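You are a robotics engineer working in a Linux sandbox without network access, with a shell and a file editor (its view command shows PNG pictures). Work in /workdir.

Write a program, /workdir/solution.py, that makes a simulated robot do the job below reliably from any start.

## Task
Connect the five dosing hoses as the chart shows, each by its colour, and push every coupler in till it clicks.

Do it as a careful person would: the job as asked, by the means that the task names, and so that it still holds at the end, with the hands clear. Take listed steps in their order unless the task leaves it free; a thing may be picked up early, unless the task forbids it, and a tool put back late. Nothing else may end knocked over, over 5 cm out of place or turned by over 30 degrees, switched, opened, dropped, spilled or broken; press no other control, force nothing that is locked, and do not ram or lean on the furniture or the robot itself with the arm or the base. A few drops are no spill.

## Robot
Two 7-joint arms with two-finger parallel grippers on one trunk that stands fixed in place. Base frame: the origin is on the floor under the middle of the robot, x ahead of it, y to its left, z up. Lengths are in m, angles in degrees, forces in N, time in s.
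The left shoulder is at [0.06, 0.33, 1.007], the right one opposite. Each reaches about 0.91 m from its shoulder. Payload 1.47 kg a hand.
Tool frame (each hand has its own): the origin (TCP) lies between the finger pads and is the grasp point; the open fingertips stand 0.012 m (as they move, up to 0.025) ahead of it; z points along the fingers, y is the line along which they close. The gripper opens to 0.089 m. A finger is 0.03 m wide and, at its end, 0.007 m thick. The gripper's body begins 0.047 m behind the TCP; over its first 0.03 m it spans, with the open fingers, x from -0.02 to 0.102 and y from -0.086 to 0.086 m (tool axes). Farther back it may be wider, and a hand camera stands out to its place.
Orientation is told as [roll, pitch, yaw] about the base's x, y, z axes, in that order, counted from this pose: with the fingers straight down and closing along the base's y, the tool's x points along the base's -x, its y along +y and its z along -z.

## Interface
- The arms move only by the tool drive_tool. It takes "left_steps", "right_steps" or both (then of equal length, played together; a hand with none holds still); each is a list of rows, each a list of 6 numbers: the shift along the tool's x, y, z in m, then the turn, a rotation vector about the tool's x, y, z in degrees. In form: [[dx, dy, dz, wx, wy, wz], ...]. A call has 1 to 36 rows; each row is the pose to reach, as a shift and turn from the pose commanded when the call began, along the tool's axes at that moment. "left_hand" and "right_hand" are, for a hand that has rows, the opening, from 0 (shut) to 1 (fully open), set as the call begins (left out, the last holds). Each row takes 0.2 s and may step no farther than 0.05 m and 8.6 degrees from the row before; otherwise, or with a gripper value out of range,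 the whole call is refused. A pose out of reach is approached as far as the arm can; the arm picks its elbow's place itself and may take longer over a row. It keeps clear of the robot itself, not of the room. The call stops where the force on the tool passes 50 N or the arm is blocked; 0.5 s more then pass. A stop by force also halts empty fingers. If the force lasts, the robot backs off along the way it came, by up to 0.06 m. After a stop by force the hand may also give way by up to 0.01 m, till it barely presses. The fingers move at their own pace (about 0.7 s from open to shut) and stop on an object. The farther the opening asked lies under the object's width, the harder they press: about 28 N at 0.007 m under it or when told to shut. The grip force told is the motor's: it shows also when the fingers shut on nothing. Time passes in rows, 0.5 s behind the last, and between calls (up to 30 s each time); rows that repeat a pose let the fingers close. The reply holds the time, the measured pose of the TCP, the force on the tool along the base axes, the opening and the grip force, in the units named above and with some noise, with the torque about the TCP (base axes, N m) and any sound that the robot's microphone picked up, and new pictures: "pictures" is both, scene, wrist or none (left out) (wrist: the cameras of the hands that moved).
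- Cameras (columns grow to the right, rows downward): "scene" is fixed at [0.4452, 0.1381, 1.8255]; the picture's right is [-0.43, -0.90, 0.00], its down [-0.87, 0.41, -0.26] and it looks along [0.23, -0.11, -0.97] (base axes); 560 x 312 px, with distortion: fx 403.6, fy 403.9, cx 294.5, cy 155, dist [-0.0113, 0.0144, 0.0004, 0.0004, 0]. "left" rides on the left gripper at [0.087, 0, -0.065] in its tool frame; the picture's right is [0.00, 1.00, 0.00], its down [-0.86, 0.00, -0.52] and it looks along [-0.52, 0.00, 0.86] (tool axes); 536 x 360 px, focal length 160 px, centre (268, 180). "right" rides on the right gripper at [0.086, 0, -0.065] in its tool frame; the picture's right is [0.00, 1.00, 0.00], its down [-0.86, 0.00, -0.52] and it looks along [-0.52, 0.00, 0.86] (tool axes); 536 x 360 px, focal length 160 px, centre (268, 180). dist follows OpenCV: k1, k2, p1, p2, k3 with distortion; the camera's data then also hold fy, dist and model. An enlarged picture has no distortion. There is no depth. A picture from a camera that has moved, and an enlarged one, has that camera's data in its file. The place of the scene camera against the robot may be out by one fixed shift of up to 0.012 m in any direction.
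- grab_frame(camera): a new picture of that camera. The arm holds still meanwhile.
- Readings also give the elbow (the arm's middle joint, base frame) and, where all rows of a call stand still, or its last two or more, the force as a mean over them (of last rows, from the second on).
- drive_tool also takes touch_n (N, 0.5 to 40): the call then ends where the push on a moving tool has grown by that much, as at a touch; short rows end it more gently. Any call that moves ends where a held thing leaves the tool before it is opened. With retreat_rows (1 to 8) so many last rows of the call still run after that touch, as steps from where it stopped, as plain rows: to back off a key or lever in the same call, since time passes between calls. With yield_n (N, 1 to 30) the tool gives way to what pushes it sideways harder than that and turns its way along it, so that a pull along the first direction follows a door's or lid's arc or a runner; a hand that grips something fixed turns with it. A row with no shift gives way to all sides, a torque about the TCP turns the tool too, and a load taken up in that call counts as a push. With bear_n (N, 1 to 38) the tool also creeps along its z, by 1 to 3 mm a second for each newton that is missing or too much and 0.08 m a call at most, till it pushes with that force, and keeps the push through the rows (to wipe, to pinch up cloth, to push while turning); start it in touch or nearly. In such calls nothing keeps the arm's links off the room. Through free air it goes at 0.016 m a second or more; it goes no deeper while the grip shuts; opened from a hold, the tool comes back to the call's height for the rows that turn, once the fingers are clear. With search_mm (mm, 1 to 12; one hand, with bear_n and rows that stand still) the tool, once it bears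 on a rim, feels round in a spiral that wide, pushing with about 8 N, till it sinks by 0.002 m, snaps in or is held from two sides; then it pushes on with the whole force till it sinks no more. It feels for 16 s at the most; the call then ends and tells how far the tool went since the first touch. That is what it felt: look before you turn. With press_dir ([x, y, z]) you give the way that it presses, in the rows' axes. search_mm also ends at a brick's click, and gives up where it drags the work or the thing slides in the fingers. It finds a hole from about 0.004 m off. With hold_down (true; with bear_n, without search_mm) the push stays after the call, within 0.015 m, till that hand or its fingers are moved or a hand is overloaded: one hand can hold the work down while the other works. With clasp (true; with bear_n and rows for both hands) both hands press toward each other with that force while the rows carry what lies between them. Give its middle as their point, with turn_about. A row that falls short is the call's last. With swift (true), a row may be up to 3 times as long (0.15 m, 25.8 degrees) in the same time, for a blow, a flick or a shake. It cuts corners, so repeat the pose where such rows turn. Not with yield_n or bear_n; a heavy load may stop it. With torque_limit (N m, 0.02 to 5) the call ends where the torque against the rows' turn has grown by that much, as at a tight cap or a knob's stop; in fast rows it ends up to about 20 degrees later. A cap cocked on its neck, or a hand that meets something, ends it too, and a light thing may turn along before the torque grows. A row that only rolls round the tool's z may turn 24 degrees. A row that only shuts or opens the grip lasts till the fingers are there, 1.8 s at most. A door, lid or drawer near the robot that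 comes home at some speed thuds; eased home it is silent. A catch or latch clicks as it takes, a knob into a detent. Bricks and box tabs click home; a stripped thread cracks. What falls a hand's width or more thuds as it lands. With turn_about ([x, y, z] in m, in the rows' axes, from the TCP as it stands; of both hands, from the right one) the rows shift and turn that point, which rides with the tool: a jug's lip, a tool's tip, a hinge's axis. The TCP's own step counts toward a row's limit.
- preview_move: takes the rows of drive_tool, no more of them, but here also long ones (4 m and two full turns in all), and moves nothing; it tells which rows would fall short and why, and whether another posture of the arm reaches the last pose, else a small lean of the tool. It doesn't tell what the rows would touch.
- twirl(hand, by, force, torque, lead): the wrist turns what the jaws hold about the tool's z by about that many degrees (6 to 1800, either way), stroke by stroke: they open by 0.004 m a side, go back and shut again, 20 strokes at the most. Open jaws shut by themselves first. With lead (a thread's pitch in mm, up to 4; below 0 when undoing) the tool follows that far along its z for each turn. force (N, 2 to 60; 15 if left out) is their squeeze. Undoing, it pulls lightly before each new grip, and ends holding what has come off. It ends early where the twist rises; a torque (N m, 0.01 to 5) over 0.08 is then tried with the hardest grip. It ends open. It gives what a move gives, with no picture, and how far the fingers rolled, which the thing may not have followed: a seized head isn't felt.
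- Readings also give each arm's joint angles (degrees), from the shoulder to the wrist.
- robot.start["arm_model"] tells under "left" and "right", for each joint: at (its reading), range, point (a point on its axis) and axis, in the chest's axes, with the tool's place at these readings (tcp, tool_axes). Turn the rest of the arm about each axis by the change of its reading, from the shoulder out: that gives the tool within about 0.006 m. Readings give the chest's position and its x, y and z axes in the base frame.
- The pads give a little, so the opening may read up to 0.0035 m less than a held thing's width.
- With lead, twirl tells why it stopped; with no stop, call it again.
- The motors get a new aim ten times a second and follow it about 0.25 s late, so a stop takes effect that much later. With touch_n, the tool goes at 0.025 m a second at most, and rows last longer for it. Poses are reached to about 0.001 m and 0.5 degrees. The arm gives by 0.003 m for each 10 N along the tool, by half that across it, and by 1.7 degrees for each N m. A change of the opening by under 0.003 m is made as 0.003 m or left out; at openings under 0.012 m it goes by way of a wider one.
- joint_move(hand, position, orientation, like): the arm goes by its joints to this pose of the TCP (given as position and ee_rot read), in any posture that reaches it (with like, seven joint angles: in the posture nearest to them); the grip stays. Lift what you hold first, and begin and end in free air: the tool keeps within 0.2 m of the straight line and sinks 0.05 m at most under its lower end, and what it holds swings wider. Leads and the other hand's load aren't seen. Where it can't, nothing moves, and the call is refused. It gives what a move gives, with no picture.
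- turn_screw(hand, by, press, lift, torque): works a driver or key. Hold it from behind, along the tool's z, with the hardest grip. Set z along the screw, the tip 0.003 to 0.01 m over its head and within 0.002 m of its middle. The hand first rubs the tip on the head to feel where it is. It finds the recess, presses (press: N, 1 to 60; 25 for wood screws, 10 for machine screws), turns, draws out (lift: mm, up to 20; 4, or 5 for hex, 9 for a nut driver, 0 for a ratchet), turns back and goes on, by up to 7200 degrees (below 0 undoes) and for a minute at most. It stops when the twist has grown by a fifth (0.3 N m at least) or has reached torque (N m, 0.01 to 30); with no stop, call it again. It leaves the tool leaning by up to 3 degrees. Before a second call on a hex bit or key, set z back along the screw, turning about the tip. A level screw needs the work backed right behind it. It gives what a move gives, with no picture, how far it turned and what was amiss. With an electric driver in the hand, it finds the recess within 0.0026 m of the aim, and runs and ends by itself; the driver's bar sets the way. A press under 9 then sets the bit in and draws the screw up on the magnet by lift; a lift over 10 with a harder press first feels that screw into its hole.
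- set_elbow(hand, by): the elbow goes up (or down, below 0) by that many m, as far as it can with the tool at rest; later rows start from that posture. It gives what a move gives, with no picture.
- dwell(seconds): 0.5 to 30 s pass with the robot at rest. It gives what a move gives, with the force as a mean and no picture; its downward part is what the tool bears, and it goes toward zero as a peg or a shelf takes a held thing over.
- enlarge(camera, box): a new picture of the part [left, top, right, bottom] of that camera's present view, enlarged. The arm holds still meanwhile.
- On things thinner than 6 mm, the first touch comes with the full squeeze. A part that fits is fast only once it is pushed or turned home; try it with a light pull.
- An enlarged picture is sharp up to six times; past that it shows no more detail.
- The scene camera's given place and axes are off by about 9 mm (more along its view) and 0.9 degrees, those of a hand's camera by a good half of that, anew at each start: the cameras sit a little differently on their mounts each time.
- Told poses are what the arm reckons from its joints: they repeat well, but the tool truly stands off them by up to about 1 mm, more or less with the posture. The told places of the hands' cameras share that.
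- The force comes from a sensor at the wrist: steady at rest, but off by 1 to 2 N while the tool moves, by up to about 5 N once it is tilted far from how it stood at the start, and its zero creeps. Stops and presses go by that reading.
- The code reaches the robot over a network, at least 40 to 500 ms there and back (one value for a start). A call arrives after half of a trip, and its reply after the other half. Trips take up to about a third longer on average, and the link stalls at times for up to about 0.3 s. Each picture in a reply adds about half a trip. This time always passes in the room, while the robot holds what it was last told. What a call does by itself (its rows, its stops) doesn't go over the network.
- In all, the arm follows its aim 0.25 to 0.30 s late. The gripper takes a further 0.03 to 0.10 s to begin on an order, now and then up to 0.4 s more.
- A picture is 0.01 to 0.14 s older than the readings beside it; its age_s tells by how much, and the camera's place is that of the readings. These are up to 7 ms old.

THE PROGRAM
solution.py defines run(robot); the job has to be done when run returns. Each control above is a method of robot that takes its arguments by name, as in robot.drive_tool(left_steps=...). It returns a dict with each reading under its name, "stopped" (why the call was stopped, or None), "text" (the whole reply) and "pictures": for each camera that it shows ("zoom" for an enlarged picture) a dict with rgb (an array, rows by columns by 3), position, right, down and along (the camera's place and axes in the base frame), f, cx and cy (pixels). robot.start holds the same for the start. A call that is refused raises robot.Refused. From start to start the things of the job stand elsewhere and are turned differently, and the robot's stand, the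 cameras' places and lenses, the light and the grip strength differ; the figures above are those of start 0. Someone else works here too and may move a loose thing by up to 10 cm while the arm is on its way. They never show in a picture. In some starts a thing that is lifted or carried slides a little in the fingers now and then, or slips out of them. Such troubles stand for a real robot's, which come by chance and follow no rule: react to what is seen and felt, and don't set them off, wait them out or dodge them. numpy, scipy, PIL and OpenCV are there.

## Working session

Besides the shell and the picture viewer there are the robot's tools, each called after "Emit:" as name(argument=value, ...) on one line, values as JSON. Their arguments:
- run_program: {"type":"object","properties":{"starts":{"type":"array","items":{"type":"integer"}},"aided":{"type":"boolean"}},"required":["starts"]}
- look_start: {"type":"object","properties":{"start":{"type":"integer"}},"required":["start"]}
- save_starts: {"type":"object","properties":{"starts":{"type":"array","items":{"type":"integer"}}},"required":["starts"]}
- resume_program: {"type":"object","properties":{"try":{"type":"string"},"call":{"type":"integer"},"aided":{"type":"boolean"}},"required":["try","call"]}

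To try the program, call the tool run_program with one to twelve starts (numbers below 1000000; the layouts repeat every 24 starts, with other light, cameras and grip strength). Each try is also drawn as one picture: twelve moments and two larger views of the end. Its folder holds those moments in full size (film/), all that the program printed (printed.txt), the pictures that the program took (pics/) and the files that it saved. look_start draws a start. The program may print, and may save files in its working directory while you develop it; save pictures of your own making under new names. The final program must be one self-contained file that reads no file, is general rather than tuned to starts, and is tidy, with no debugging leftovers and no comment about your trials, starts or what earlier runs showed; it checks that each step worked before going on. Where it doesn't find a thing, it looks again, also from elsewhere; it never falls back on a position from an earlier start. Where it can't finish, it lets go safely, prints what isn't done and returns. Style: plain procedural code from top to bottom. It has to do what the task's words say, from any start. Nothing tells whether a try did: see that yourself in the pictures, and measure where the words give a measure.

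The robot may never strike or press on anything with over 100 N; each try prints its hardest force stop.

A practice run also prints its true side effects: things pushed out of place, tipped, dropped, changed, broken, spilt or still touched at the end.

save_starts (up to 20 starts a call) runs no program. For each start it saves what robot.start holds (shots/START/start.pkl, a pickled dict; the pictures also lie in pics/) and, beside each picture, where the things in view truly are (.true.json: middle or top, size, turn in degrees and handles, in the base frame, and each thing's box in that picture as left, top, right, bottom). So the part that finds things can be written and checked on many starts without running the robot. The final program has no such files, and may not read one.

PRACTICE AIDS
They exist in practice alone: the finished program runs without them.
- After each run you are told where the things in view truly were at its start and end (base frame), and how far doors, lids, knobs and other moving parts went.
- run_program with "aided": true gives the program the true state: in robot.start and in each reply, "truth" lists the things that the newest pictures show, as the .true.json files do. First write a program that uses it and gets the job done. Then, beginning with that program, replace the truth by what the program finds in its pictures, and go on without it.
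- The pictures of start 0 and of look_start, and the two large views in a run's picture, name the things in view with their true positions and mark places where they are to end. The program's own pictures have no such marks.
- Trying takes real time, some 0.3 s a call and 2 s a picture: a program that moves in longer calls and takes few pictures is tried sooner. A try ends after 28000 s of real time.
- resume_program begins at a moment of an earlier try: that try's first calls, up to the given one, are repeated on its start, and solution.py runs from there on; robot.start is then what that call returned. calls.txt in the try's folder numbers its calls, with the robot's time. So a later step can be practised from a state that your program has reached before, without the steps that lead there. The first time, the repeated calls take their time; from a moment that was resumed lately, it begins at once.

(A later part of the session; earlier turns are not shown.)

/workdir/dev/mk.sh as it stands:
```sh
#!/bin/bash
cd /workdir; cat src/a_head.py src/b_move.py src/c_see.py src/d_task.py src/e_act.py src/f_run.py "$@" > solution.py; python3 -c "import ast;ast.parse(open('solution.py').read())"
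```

View /workdir/v/s75.png

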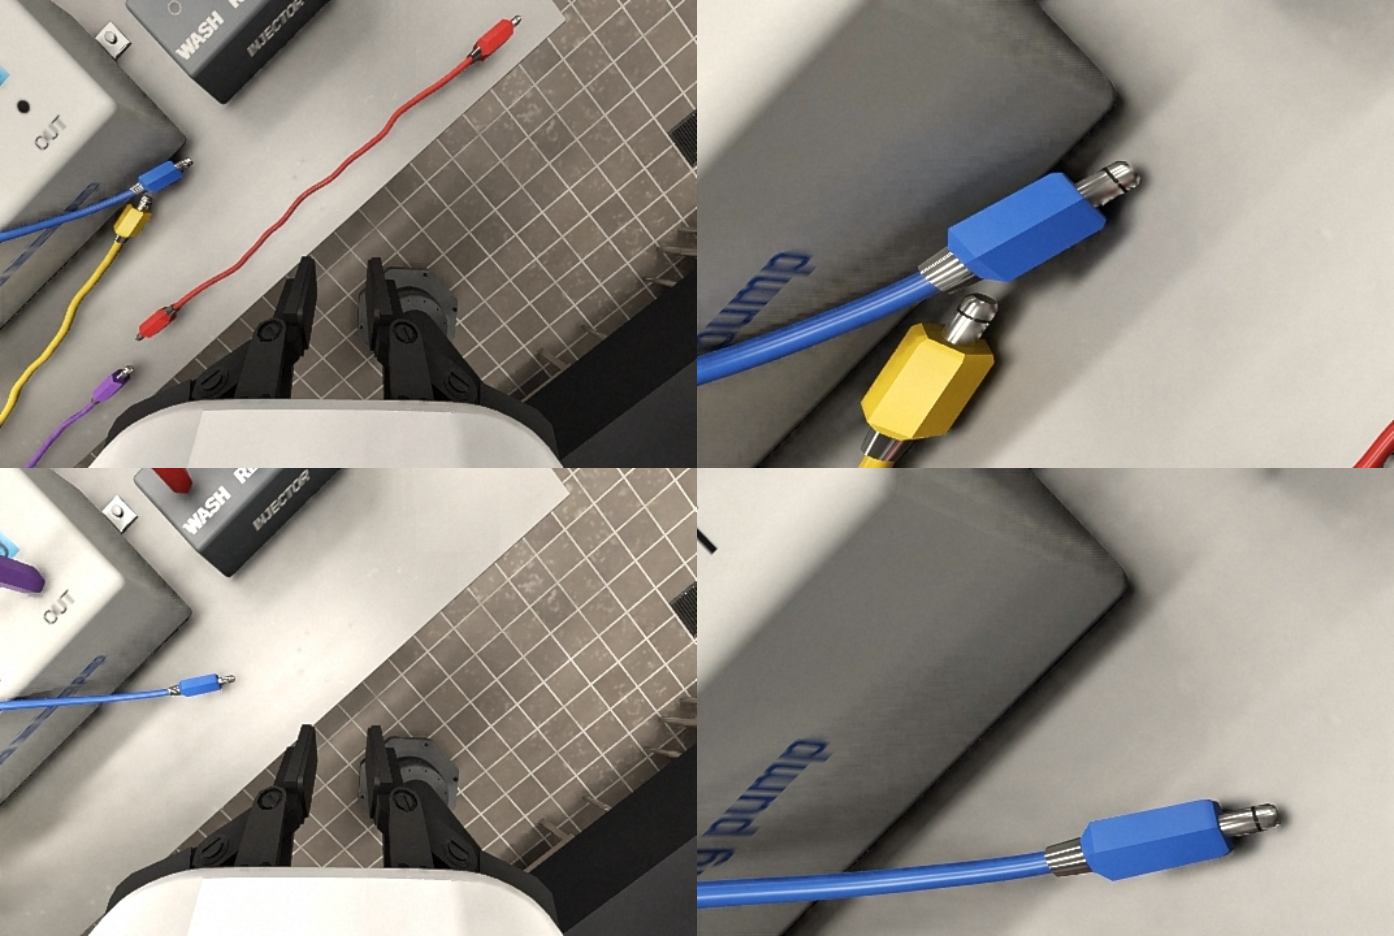

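```bash
cd /workdir; grep "=== END\|!!!\|measure\|put down\| holds \| spots " runs/024_start82/log.txt | cut -c1-150 | awk '$1>270 && $1<800' | head -70
```

```text
 273.5   spots blue 1 [[0.607, 0.27, 0.754]]
 273.5   measure blue [0.6084 0.2722 0.7488] [0.01 1.   0.01] edges 33 match 0.90 err [ 0.4 -0.8  0.8] tilt 91/90
 295.3 #200 drive l  [0.7045, 0.252, 0.9457] [  4  42   5 123   3 -73  -4]  F [2.2, -1.7, 1.3] gap 0.0 stopped in row 5 (left hand): the held thing le
 301.3 !!! blue hose: the left hand met something: stopped in row 5 (left hand): the held thing left the tool; the commanded pose is now the measured 
 301.3 === END blue [0, 2, 8, 9] [[0.73, 0.25, 0.75], [0.599, -0.251, 0.751]]
 309.0   spots blue 1 [[0.609, -0.163, 0.753]]
 312.8   spots blue 1 [[0.608, -0.164, 0.754]]
 312.8   measure blue [ 0.608  -0.1669  0.7505] [-0.24 -0.97  0.02] edges 33 match 0.89 err [0.  0.1 2.5] tilt 91/90
 347.9   holds 0.0 True
 350.5 === END blue [0, 2, 4, 8, 9] [[0.731, 0.347, 0.762], [0.608, -0.167, 0.75]]
 363.0   spots blue 0 []
 367.3   spots blue 0 []
 372.3   spots blue 0 []
 375.6   spots blue 0 []
 378.5   spots blue 0 []
 384.8   spots blue 0 []
 389.0   spots blue 0 []
 389.0 !!! blue hose: no loose blue coupler was found
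 389.0 === END blue [0, 2, 4, 8, 9] [[0.731, 0.347, 0.762], [0.608, -0.167, 0.75]]
 431.9   put down at [ 0.6096 -0.1144  0.7496]
 431.9 !!! blue hose: the blue coupler does not sit in the fingers as it should
 431.9 === END blue [0, 2, 8, 9] [[0.731, 0.347, 0.762], [0.61, -0.114, 0.75]]
 442.0   spots blue 1 [[0.594, -0.136, 0.752]]
 442.0   measure blue [ 0.5932 -0.1384  0.7501] [-0.35 -0.94  0.01] edges 35 match 0.89 err [0.2 0.6 2.1] tilt 91/90
 482.7   holds -0.2 True
 485.2 === END blue [0, 2, 4, 8, 9] [[0.731, 0.348, 0.762], [0.593, -0.138, 0.75]]
 496.9   spots blue 0 []
 500.4   spots blue 1 [[0.743, 0.317, 0.849]]
 504.6   spots blue 0 []
 508.6   spots blue 2 [[0.765, 0.315, 0.849], [0.71, 0.202, 0.895]]
 511.8   spots blue 0 []
 518.8   spots blue 0 []
 522.0   spots blue 0 []
 522.0 !!! blue hose: no loose blue coupler was found
 522.0 === END blue [0, 2, 4, 8, 9] [[0.731, 0.348, 0.762], [0.593, -0.138, 0.75]]
 563.3   put down at [ 0.6146 -0.1833  0.7496]
 563.3 === END blue [0, 2, 8, 9] [[0.62, 0.198, 0.686], [0.615, -0.183, 0.75]]
 572.0   spots blue 1 [[0.575, 0.333, 0.75]]
 575.3   spots blue 1 [[0.575, 0.333, 0.752]]
 575.3   measure blue [0.5745 0.3355 0.7497] [-0.12  0.99  0.01] edges 31 match 0.90 err [0.5 0.5 1.7] tilt 91/90
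 598.7   put down at [0.5646 0.3574 0.7496]
 598.7 === END blue [0, 2, 8, 9] [[0.565, 0.357, 0.75], [0.615, -0.183, 0.75]]
 605.4   spots blue 1 [[0.612, -0.161, 0.755]]
 605.4   measure blue [ 0.6127 -0.1639  0.7511] [-0.19 -0.98  0.04] edges 34 match 0.90 err [-0.3  0.1  2.1] tilt 92/92
 633.5   put down at [ 0.6146 -0.1841  0.7496]
 633.5 === END purple [0, 2, 8, 9] [[0.611, 0.417, 0.752], [0.579, 0.078, 0.752]]
 642.7   spots purple 1 [[0.577, 0.077, 0.755]]
 642.7   measure purple [0.5775 0.0742 0.7506] [-0.08 -1.    0.02] edges 32 match 0.89 err [-0.5  0.2  2.6] tilt 91/90
 653.3 !!! purple hose: the fingers met something beside the purple coupler
 653.3 === END purple [0, 2, 8, 9] [[0.611, 0.417, 0.752], [0.578, 0.074, 0.751]]
 657.7   spots purple 1 [[0.576, 0.077, 0.756]]
 657.7   measure purple [0.5773 0.0742 0.7507] [-0.07 -1.    0.  ] edges 33 match 0.90 err [-0.7  0.2  2.7] tilt 90/90
 685.4   put down at [0.5746 0.0523 0.7496]
 685.4 === END purple [0, 2, 8, 9] [[0.611, 0.417, 0.752], [0.575, 0.052, 0.75]]
 692.6   spots purple 1 [[0.572, 0.056, 0.755]]
 692.6   measure purple [0.5738 0.0531 0.7505] [-0.06 -1.    0.02] edges 32 match 0.90 err [-0.2  0.1  2.5] tilt 91/90
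 732.4   holds -0.5 True
 735.0 === END purple [0, 2, 7, 8, 9] [[0.691, -0.042, 0.762], [0.574, 0.053, 0.75]]
 740.2   spots purple 1 [[0.664, -0.051, 0.766]]
 740.2   measure purple [ 0.6635 -0.0492  0.7623] [-0.27  0.66 -0.7 ] edges 36 match 0.86 err [-0.5  0.8  1.3] tilt 46/45
 773.2   holds -0.5 True
 775.8 === END red [0, 2, 5, 7, 8, 9] [[0.579, 0.001, 0.752], [0.579, -0.414, 0.755]]
 785.1   spots red 1 [[0.579, -0.002, 0.752]]
 785.1   measure red [0.5802 0.0018 0.7484] [0.03 1.   0.01] edges 37 match 0.90 err [ 0.2 -0.2  0.4] tilt 91/90
```

```bash
cd /workdir; grep "=== END\|!!!\|measure\|put down\| holds " runs/024_start87/log.txt | cut -c1-150 | awk '$1>270 && $1<640' | head -40; cat dev/res.py dev/res_body.py
```

```text
 309.6   holds -0.2 True
 312.7 === END yellow [0, 8, 9] [[0.557, 0.341, 0.748], [0.662, -0.026, 0.76]]
 319.9   measure yellow [0.6693 0.0001 0.7605] [-0.2  -0.7  -0.68] edges 36 match 0.87 err [-0.7  0.1  0.5] tilt 47/47
 375.9   holds -0.1 True
 379.1 === END blue [0, 2, 8, 9] [[0.616, 0.159, 0.749], [0.609, -0.367, 0.749]]
 391.4   measure blue [0.5898 0.1593 0.7471] [-0.15  0.99  0.02] edges 26 match 0.92 err [-1.2  0.3 -0.9] tilt 91/90
 404.3 !!! blue hose: the fingers met something beside the blue coupler
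 404.3 === END blue [0, 2, 8, 9] [[0.59, 0.159, 0.748], [0.609, -0.367, 0.749]]
 418.0   measure blue [0.5897 0.1592 0.7474] [-0.14  0.99  0.  ] edges 28 match 0.92 err [-1.3  0.2 -0.6] tilt 90/90
 438.2 #251 drive r {'touch_n': 20} [0.5906, 0.1489, 0.7851] [ 44  60  -2  56  -1  60 125]  F [0.0, -0.2, -0.3] gap 0.0 stopped in row 4 (right hand):
 444.5 !!! blue hose: the coupler did not come up with the fingers
 444.5 === END blue [0, 2, 8, 9] [[0.592, 0.157, 0.748], [0.609, -0.367, 0.749]]
 464.7   measure blue [0.5926 0.1593 0.7477] [-0.13  0.99  0.02] edges 33 match 0.92 err [-1.4  0.3 -0.3] tilt 91/90
 496.8   put down at [0.6057 0.1387 0.7476]
 496.8 === END blue [0, 2, 8, 9] [[0.606, 0.139, 0.748], [0.609, -0.367, 0.749]]
 514.3   measure blue [0.6014 0.1381 0.7479] [-0.22  0.98  0.01] edges 33 match 0.92 err [-1.6  0.1 -0.1] tilt 91/90
 552.8   holds -0.3 True
 555.9 === END blue [0, 1, 2, 8, 9] [[0.601, 0.138, 0.748], [0.636, -0.224, 0.76]]
 565.9   measure blue [ 0.6272 -0.2161  0.7511] [-0.35 -0.89 -0.28] edges 34 match 0.89 err [ 0.2 -0.1  0.1] tilt 74/73
 605.4   holds -0.1 True
 608.5 === END red [0, 1, 2, 4, 8, 9] [[0.588, -0.108, 0.75], [0.589, -0.529, 0.75]]
 614.7   measure red [ 0.5888 -0.1045  0.7479] [-0.01  1.    0.01] edges 32 match 0.90 err [ 0.8  0.5 -0.1] tilt 91/90
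# usage: res.py run clock 'python body' -> solution.py that restores the state of that run and runs the body
import sys,pickle,subprocess,re
run,clock,body=sys.argv[1],float(sys.argv[2]),sys.argv[3]
D=pickle.load(open(f'/workdir/runs/{run}/data.pkl','rb'))
st=[d for d in D if d['clock']>=clock][0]['state']
n=int(re.search(r'start(\d+)',run).group(1))
L=open(f'/workdir/runs/{run}/log.txt').read()
length=eval(re.search(r"survey .*?\} (\{'yellow.*?\})",L).group(1).replace('np.float64',''))
guess={}
CH={'yellow': [0, 2], 'blue': [1, 4], 'red': [3, 6], 'purple': [5, 7], 'green': [8, 9]}
for m in list(re.finditer(r'^ *(\S+) === END (\w+) \[.*?\] (\[\[.*\]\])',L,re.M))[::-1]:
    if float(m.group(1))>=clock-0.2 or CH[m.group(2)][0] not in guess: guess.update(zip(CH[m.group(2)],eval(m.group(3))))
code=f'''

def _run(robot):
    robot.start.setdefault('arm_model', pickle.load(open('/workdir/shots/{n%24}/start.pkl', 'rb'))['arm_model'])
    begin(robot)
    S.update(foot=np.array({st['foot'].tolist()}), sockets=np.array({st['sockets'].tolist()}), plugged={st['plugged']}, chart={CH}, length={length},
             mount={{h: np.array(v) for h, v in { {h:v.tolist() for h,v in st['mount'].items()} }.items()}}, guess={{k: np.array(v) for k, v in {guess}.items()}})
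    S['arm_model'] = pickle.load(open('/workdir/shots/{n%24}/start.pkl', 'rb'))['arm_model']
    S['chest'] = np.array(pickle.load(open('/workdir/shots/{n%24}/start.pkl', 'rb'))['chest position'])
    for h in SIDE: wide_picture(h)
'''+''.join('    '+l+'\n' for l in body.split('\n'))+'''    for h in SIDE: park(h)
    print(S['plugged'])
'''
open('/workdir/dev/res_body.py','w').write(code)
subprocess.run(['/workdir/dev/mk.sh','dev/hook.py','dev/res_body.py'])


def _run(robot):
    robot.start.setdefault('arm_model', pickle.load(open('/workdir/shots/19/start.pkl', 'rb'))['arm_model'])
    begin(robot)
    S.update(foot=np.array([0.7303627638009417, -0.4153999330819652, 0.7406131395826762]), sockets=np.array([[0.7628566834230306, 0.39650813624285813, 0.8966131395826762], [0.7071202874829055, 0.2569653747370241, 0.8966131395826762], [0.7258655969922051, 0.12559616255153783, 0.8109131395826762], [0.7259317635944985, 0.053596192954455724, 0.8109131395826762], [0.7260126338861903, -0.0344037698864223, 0.8109131395826762], [0.7260788004884837, -0.10640373948350434, 0.8109131395826762], [0.730185400547572, -0.2224000145786758, 0.7859131395826762], [0.7302341065187046, -0.2753999921987501, 0.7859131395826762], [0.7302828124898372, -0.3283999698188244, 0.7859131395826762], [0.7307737523470925, -0.4160577882026715, 0.8109131395826762]]), plugged={9: 'green'}, chart={'yellow': [0, 2], 'blue': [1, 4], 'red': [3, 6], 'purple': [5, 7], 'green': [8, 9]}, length={'yellow': 0.4161524850660867, 'blue': 0.477199030149055, 'red': 0.3756783215932335, 'purple': 0.29572912436319587, 'green': 0.24530075026135573},
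             mount={h: np.array(v) for h, v in {'left': [-0.005140325143263638, -0.0014267256495438321, 0.0011323594352305162, -4.976257048056135e-05, 0.0010732662399402211, -0.0010822411581416535], 'right': [0.0038166261184928822, -0.0030023035037022956, 0.002793474117102477, -0.0005295368800188483, -0.0035886074258048655, -0.000500861503004971]}.items()}, guess={k: np.array(v) for k, v in {5: [0.556, 0.452, 0.748], 7: [0.567, 0.111, 0.751], 3: [0.585, -0.012, 0.749], 6: [0.616, -0.432, 0.749], 1: [0.602, 0.255, 0.75], 4: [0.623, -0.268, 0.75], 0: [0.638, 0.447, 0.75], 2: [0.652, -0.015, 0.75], 8: [0.667, -0.23, 0.761], 9: [0.576, -0.446, 0.749]}.items()})
    S['arm_model'] = pickle.load(open('/workdir/shots/19/start.pkl', 'rb'))['arm_model']
    S['chest'] = np.array(pickle.load(open('/workdir/shots/19/start.pkl', 'rb'))['chest position'])
    for h in SIDE: wide_picture(h)
    connect_hose('green') if 0 else None
    strike_off(8)
    c, pics = find_coupler('right', 'green', S['guess'][8])
    print(c['centre'])
    for h in SIDE: park(h)
    print(S['plugged'])
```

```bash
cd /workdir && wc -l src/* && cat dev/mk.sh && cat src/a_head.py src/b_move.py
```

```text
  152 src/a_head.py
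  169 src/b_move.py
  432 src/c_see.py
  182 src/d_task.py
  333 src/e_act.py
  146 src/f_run.py
 1414 total
#!/bin/bash
cd /workdir; cat src/a_head.py src/b_move.py src/c_see.py src/d_task.py src/e_act.py src/f_run.py "$@" > solution.py; python3 -c "import ast;ast.parse(open('solution.py').read())"
"""Connects the five dosing hoses as the chart shows and pushes every coupler home."""
from functools import lru_cache

import cv2
import numpy as np
from scipy import ndimage
from scipy.optimize import least_squares
from scipy.spatial.transform import Rotation as Rot

X, Y, Z = np.eye(3)
SIDE = {'left': 1, 'right': -1}
TOOL_DOWN = np.diag([-1.0, 1.0, -1.0])
HUES = {'yellow': (41, 72), 'blue': (211, 236), 'red': (-18, 11), 'purple': (252, 292), 'green': (115, 162)}

# A coupler, along its axis from its middle toward the nose: hose, ferrule, coloured hexagon, nose.
FERRULE_END, BODY_BACK, BODY_FRONT, NOSE_END = -0.027, -0.019, 0.013, 0.027
FLAT_RADIUS, CORNER_RADIUS = 0.008, 0.00924
HEXAGON = [(BODY_BACK, 0.0055), (-0.0149, CORNER_RADIUS), (0.0115, CORNER_RADIUS), (BODY_FRONT, 0.0078)]
ROUND_RIMS = [(FERRULE_END, 0.003), (FERRULE_END, 0.0042), (BODY_BACK, 0.0048), (BODY_FRONT, 0.0036), (0.0261, 0.0031)]
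PROFILE = np.array(ROUND_RIMS[:3] + HEXAGON + ROUND_RIMS[3:4] + [(0.025, 0.0036), (NOSE_END, 0.002), (NOSE_END, 0)])

# The fixed sockets from left to right (pump, injector block, water point), measured from the foot of the
# water point, and the solid parts of the dosing station as boxes in the same measure.
FIXED_SOCKETS = np.array([[-0.004, y, 0.0703] for y in (0.541, 0.469, 0.381, 0.309)]
                         + [[0.0, y, 0.0453] for y in (0.193, 0.140, 0.087)] + [[0.0, 0.0, 0.0703]])
TABLE = np.array([[-0.2, -0.07, -0.08], [0.45, 0.925, 0.0]])
FIXTURES = np.array([
    [[-0.040, 0.265, 0.0], [0.106, 0.585, 0.070]],    # pump
    [[0.035, 0.305, 0.0], [0.106, 0.545, 0.095]],     # its rotors
    [[-0.035, 0.060, 0.0], [0.025, 0.220, 0.045]],    # injector block
    [[0.025, 0.085, 0.0], [0.090, 0.195, 0.035]],     # its pipes
    [[-0.017, -0.012, 0.0], [0.017, 0.012, 0.070]],   # water point
    [[-0.012, -0.017, 0.0], [0.012, 0.017, 0.070]],
    [[0.130, -0.070, 0.0], [0.450, 0.600, 0.400]],    # room for the chart's stand
    [[-0.250, 0.930, -0.5], [0.450, 1.500, 0.190]],   # the machine beside the table
])
CAN_HUES = [(41, 72), (190, 214)]   # the yellow can has socket 0, the blue can socket 1
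CAN_HEIGHT = 0.156
CAN_BOXES = np.array([
    [[-0.034, -0.058, -0.156], [0.125, 0.058, -0.020]],   # a can, measured from its socket
    [[-0.024, -0.024, -0.030], [0.024, 0.024, 0.000]],    # its cap
    [[0.030, -0.025, -0.030], [0.125, 0.025, 0.012]],     # its handle
])
PLUGGED_BOX = np.array([[-0.009, -0.009, 0.0], [0.009, 0.009, 0.055]])

# Pairs of places to look from: back, aside and up from the point looked at, and the pitch of the tool.
FRONT_VIEWS = (0.17, -0.07, 0.10, 26), (0.11, 0.07, 0.16, 22)
TOP_VIEWS = (0.13, -0.07, 0.16, 22), (0.02, 0.04, 0.22, 20)

FINGER_END = 0.025
PICK_GAP, RELEASE_GAP, FULL_GAP = 0.023, 0.03, 0.089
GRIP_OFFSET = 0.009   # the middle of a held coupler lies this far ahead of the middle of the pads
HOSE_OFFSETS = 0.045, 0.06, 0.075   # and this far where it is taken by its hose

# What is known so far: the robot's latest readings, the cameras' offsets, sockets, hoses.
S = {}


# ---------------------------------------------------------------- geometry

def unit(v):
    v = np.asarray(v, float)
    return v / np.linalg.norm(v, axis=-1, keepdims=True)


def lattice(xs, ys, zs):
    return np.reshape(np.meshgrid(xs, ys, zs), (3, -1)).T


def turn(axis, degrees):
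    return Rot.from_rotvec(np.multiply.outer(np.radians(degrees), axis)).as_matrix()


def angle_between(a, b):
    return np.degrees(np.arccos(np.clip(np.sum(unit(a) * unit(b), -1), -1, 1)))


def tool_frame(roll, pitch, yaw):
    return Rot.from_euler('xyz', [roll, pitch, yaw], degrees=True).as_matrix() @ TOOL_DOWN


def grip_frame(axis, side, lean):
    """Tool axes for a coupler with this axis, taken from that side, the fingers leaning to its nose."""
    side = unit(side - np.dot(side, axis) * axis)
    cos, sin = np.cos(np.radians(lean)), np.sin(np.radians(lean))
    x, z = -axis * cos - side * sin, axis * sin - side * cos
    return np.column_stack([x, np.cross(z, x), z])


def holding_frame(held, axis, ahead):
    """Tool axes that give a held coupler this axis, with the fingers pointing about that way."""
    def triad(first, second):
        second = unit(second - np.dot(second, first) * first)
        return np.column_stack([first, second, np.cross(first, second)])
    return triad(axis, ahead) @ triad(held['axis'], Z).T


def between(start, end, share):
    """The pose that share of the way from one pose to another."""
    swing = Rot.from_matrix(start[1].T @ end[1]).as_rotvec()
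    return start[0] + share * (end[0] - start[0]), start[1] @ Rot.from_rotvec(share * swing).as_matrix()


def swing_between(a, b):
    return np.degrees(Rot.from_matrix(a.T @ b).magnitude())


# ---------------------------------------------------------------- the arms

def forward(hand, joints):
    """TCP places, tool axes, joint points and joint axes for rows of joint angles."""
    model = S['arm_model'][hand]
    change = np.radians(np.atleast_2d(joints) - model['at'])
    rot, shift = np.tile(np.eye(3), (len(change), 1, 1)), np.tile(S['chest'], (len(change), 1))
    points, axes = [], []
    for point, axis, angle in zip(np.array(model['point']), unit(model['axis']), change.T[:, :, None, None]):
        points.append(rot @ point + shift)
        axes.append(rot @ axis)
        skew = np.cross(np.eye(3), axis)
        rot = rot @ (np.eye(3) + np.sin(angle) * skew + (1 - np.cos(angle)) * skew @ skew)
        shift = points[-1] - rot @ point
    return rot @ model['tcp'] + shift, rot @ np.transpose(model['tool_axes']), np.stack(points, 1), np.stack(axes, 1)


def joint_limits(hand):
    low, high = np.transpose(S['arm_model'][hand]['range']) + [[4], [-4]]
    return np.maximum(low, [-120, -90, -80, 25, -85, -180, -180]), np.minimum(high, [120, 110, 80, 168, 85, 180, 180])


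def inverse(hand, places, frames):
    """Joint angles (elbow up, forearm little rolled) for tool poses, and their strain: inf where out of reach."""
    places, frames = np.reshape(places, (-1, 3)), np.reshape(frames, (-1, 3, 3))
    count = len(places)
    places, frames = np.tile(places, (2, 1)), np.tile(frames, (2, 1, 1))
    joints = np.repeat([[0.0, 20, 0, 100, 0, 55, 0], [0.0, 30, 0, 115, 0, -35, 0]], count, 0)
    low, high = joint_limits(hand)
    for left in np.linspace(1, 0, 40):
        place, frame, points, axes = forward(hand, joints)
        miss = np.hstack([places - place, 0.3 * Rot.from_matrix(frames @ frame.transpose(0, 2, 1)).as_rotvec()])
        slope = np.concatenate([np.cross(axes, place[:, None] - points), 0.3 * axes], 2)
        pull = (np.array([0, 0, 1, 0, 0.6, 0, 0]) * (0.08 * left ** 3 + 1e-4)) ** 2
        push = np.einsum('nij,nj->ni', slope, miss) - pull * np.radians(joints)
        slope[((joints <= low) & (push < 0)) | ((joints >= high) & (push > 0))] = 0
        push = np.einsum('nij,nj->ni', slope, miss) - pull * np.radians(joints)
        stiffness = slope @ slope.transpose(0, 2, 1) + np.diag(pull + 1e-4 * (left + 0.02))
        step = np.degrees(np.linalg.solve(stiffness, push[..., None])[..., 0])
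        joints = np.clip(joints + step / np.maximum(1, np.abs(step).max(1, keepdims=True) / 25), low, high)
    strain = (joints[:, 2] / 60) ** 2 + (joints[:, 4] / 80) ** 2
    strain += (np.clip(1 - np.minimum(joints - low, high - joints) / 15, 0, 1) ** 2).sum(1)
    strain[np.linalg.norm(miss, axis=1) > 0.001] = np.inf
    best = strain.reshape(2, count).argmin(0) * count + np.arange(count)
    return joints[best], strain[best]


def note(reply):
    S['now'].update(reply)
    return reply


def tool_pose(hand):
    return np.array(S['now'][hand + '_position'], float), tool_frame(*S['now'][hand + '_ee_rot'])


@lru_cache
def hand_spheres(gap):
    """Spheres (x, y, z, radius) in the tool frame along the edges of fingers, linkage, body and camera."""
    half = gap / 2
    finger = [[0.015, half, FINGER_END, 0], [0.015, half + 0.007, FINGER_END, 0], [0.015, half + 0.007, 0.016, 0],
              [0.015, half + 0.013, 0.014, 0], [0.015, half + 0.016, -0.022, 0.001],
              [0.019, 0.053 + 0.86 * min(half, 0.03), -0.045, 0.002], [0.022, 0.052, -0.065, 0.004],
              [0.04, 0.052, -0.15, 0.006]]
    edges = [np.multiply(finger, [x, y, 1, 1]) for x in (-1, 0, 1) for y in (-1, 1)]
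    edges += [[[x, -0.052, -0.048, 0.003], [x, 0.052, -0.048, 0.003]] for x in (-0.022, 0.022)]
    edges += [[[-0.057, y, -0.086, 0.005], [-0.057, y, -0.122, 0.005]] for y in (-0.03, 0, 0.03)]
    edges += [[[0.04, 0, -0.1, 0.012], [0.094, 0, -0.083, 0.024]], [[0, 0, -0.16, 0.052], [0, 0, -0.27, 0.052]]]
    spheres = []
    for edge in edges:
        for a, b in zip(np.array(edge[:-1]), np.array(edge[1:])):
            spheres += list(np.linspace(a, b, 2 + int(np.linalg.norm(b - a) / (0.012 + 3 * a[3]))))
    return np.unique(np.round(spheres, 5), axis=0)


def fixture_boxes():
    boxes = list(S['foot'] + FIXTURES)
    for socket in S['sockets'][:2]:
        boxes += list(socket + CAN_BOXES) if np.isfinite(socket).all() else []
    return boxes


def box_distance(points, boxes):
    """How far points lie from the nearest box; below zero inside one."""
    nearest = np.full(np.shape(points)[:-1], np.inf)
    for low, high in boxes:
        out = np.maximum(low - points, points - high)
        nearest = np.minimum(nearest, np.linalg.norm(np.maximum(out, 0), axis=-1) + np.minimum(out.max(-1), 0))
    return nearest


def clearance(points, radii):
    """For each row of spheres, the room to the table and the room to the things on it."""
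    things = fixture_boxes() + [S['sockets'][i] + PLUGGED_BOX for i in S['plugged']]
    return ((box_distance(points, [S['foot'] + TABLE]) - radii).min(-1), (box_distance(points, things) - radii).min(-1))


def hand_clearance(places, frames, gap, held=None):
    spheres = hand_spheres(gap)
    if held:
        spheres = np.vstack([spheres, [*held['centre'] + (NOSE_END - 0.004) * held['axis'], 0.004]])
    points = np.reshape(places, (-1, 1, 3)) + spheres[:, :3] @ np.reshape(frames, (-1, 3, 3)).transpose(0, 2, 1)
    return clearance(points, spheres[:, 3])


def headroom(places, frames):
    """How high the open hand stands over the table behind its fingers, where it could sweep loose hoses along."""
    spheres = hand_spheres(RELEASE_GAP)
    spheres = spheres[spheres[:, 2] < -0.015]
    return (places[:, 2:] + frames[:, 2] @ spheres[:, :3].T - spheres[:, 3]).min(1) - S['foot'][2]


def forearm_clearance(hand, joints):
    points, axes = forward(hand, joints)[2:]
    wrist = points[:, 5:6] + axes[:, 5:6] * [[-0.03], [0.03]]
    return np.min(clearance(np.hstack([wrist, np.linspace(points[:, 5], points[:, 3], 5, axis=1)]), 0.052), 0)


def arm_clearance(hand, joints, gap):
    if 'foot' not in S:
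        return np.ones(len(joints))
    places, frames = forward(hand, joints)[:2]
    return np.min([*hand_clearance(places, frames, gap, S['held'].get(hand)), forearm_clearance(hand, joints)], 0)


def glide(hand, place, frame=None, gap=None, stride=0.04, **options):
    """A straight move of the tool; returns the reply."""
    start, axes = tool_pose(hand)
    swing = np.zeros(3) if frame is None else Rot.from_matrix(axes.T @ frame).as_rotvec(degrees=True)
    step = np.r_[axes.T @ (place - start), swing]
    count = int(min(35, 1 + max(np.linalg.norm(step[:3]) / stride, np.linalg.norm(swing) / 7)))
    rows = [(step * (i + 1) / count).tolist() for i in range(count)]
    if gap is not None:
        options[hand + '_hand'] = gap / FULL_GAP
    options[hand + '_steps'] = rows if 'touch_n' in options else rows + rows[-1:]
    reply = note(S['robot'].drive_tool(**options))
    if reply['stopped'] and 'touch_n' not in options:
        raise RuntimeError('the %s hand met something: %s' % (hand, reply['stopped']))
    return reply


def set_gap(hand, gap):
    note(S['robot'].drive_tool(**{hand + '_steps': [[0.0] * 6] * 2, hand + '_hand': gap / FULL_GAP}))
    return S['now'][hand + '_finger_gap']


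def shifted(hand, joints, place):
    """The posture with the TCP moved to a place by shoulder and elbow alone."""
    joints, free = np.array(joints, float), [0, 1, 3]
    for _ in range(8):
        (now,), _, (points,), (axes,) = forward(hand, joints)
        slope = np.cross(axes, now - points)[free]
        joints[free] += np.degrees(np.linalg.solve(slope @ slope.T + 1e-3 * np.eye(3), slope @ (place - now)))
    return np.clip(joints, *joint_limits(hand))


def hop(hand, goal, pose=None, stray=0.12, splits=3):
    """Goes to a posture, in as many hops as it takes to stay clear and near the straight line.

    The wrist is bent far back by a straight move, since a move by the joints may swing the elbow round for that."""
    gap = S['now'][hand + '_finger_gap']
    path = np.linspace(S['now'][hand + '_joint angles'], goal, 15)
    places, frames = forward(hand, path)[:2]
    bow = np.linalg.norm(places[:, None] - np.linspace(places[0], places[-1], 60), axis=2).min(1).max()
    level = places[:, 2].min() > min(places[0, 2], places[-1, 2]) - min(0.03, stray / 2)
    room = arm_clearance(hand, path, gap)
    clear = bow < stray and level and room.min() > min(0.025, room[0] - 0.004, room[-1] - 0.004)
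    bent, straight = goal[5] < -55, path[0, 5] < -15 and bow < 0.02
    if (clear and (straight or not bent)) or not splits:
        if room.min() < min(0.001, room[0] - 0.003, room[-1] - 0.003):
            raise RuntimeError('no clear way for the %s arm' % hand)
        place, frame = pose or (places[-1], frames[-1])
        if bent and straight:
            return glide(hand, place, frame, stride=0.015)
        angles = Rot.from_matrix(frame @ TOOL_DOWN).as_euler('xyz', degrees=True)
        try:
            reply = note(S['robot'].joint_move(hand=hand, position=place.tolist(), orientation=angles.tolist(),
                                               like=goal.tolist()))
        except S['robot'].Refused:
            if not splits:
                return glide(hand, place, frame)
        else:
            if reply['stopped']:
                raise RuntimeError('the %s arm met something: %s' % (hand, reply['stopped']))
            return reply
    halfway = (places[0] + places[-1]) / 2
    middles = [shifted(hand, path[7], halfway + k * np.array([-0.006, 0, 0.012])) for k in range(8)]
    rooms = np.minimum(arm_clearance(hand, middles, gap), min(0.04, max(room[0], room[-1])))
    hop(hand, middles[rooms.argmax()], None, stray, splits - 1)
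    return hop(hand, goal, pose, stray, splits - 1)


def travel(hand, place, frame, stray=0.12):
    (goal,), (strain,) = inverse(hand, place, frame)
    if not np.isfinite(strain):
        raise RuntimeError('the %s arm does not reach %s' % (hand, np.round(place, 2)))
    hop(hand, goal, (np.array(place, float), frame), stray)


def facing(hand, place, pitch):
    """Tool axes that point straight away from the shoulder, raised by an angle from straight down, camera on top."""
    away = place - S['chest'] - S['arm_model'][hand]['point'][0]
    return tool_frame(0, pitch, 180 + np.degrees(np.arctan2(away[1], away[0])))


def park(hand):
    place = np.array([0.38, SIDE[hand] * 0.52, 1.06])
    if np.linalg.norm(tool_pose(hand)[0] - place) > 0.02:
        travel(hand, place, facing(hand, place, 15))


def use(hand):
    """Gets the other arm out of this one's way."""
    park('left' if hand == 'right' else 'right')
```

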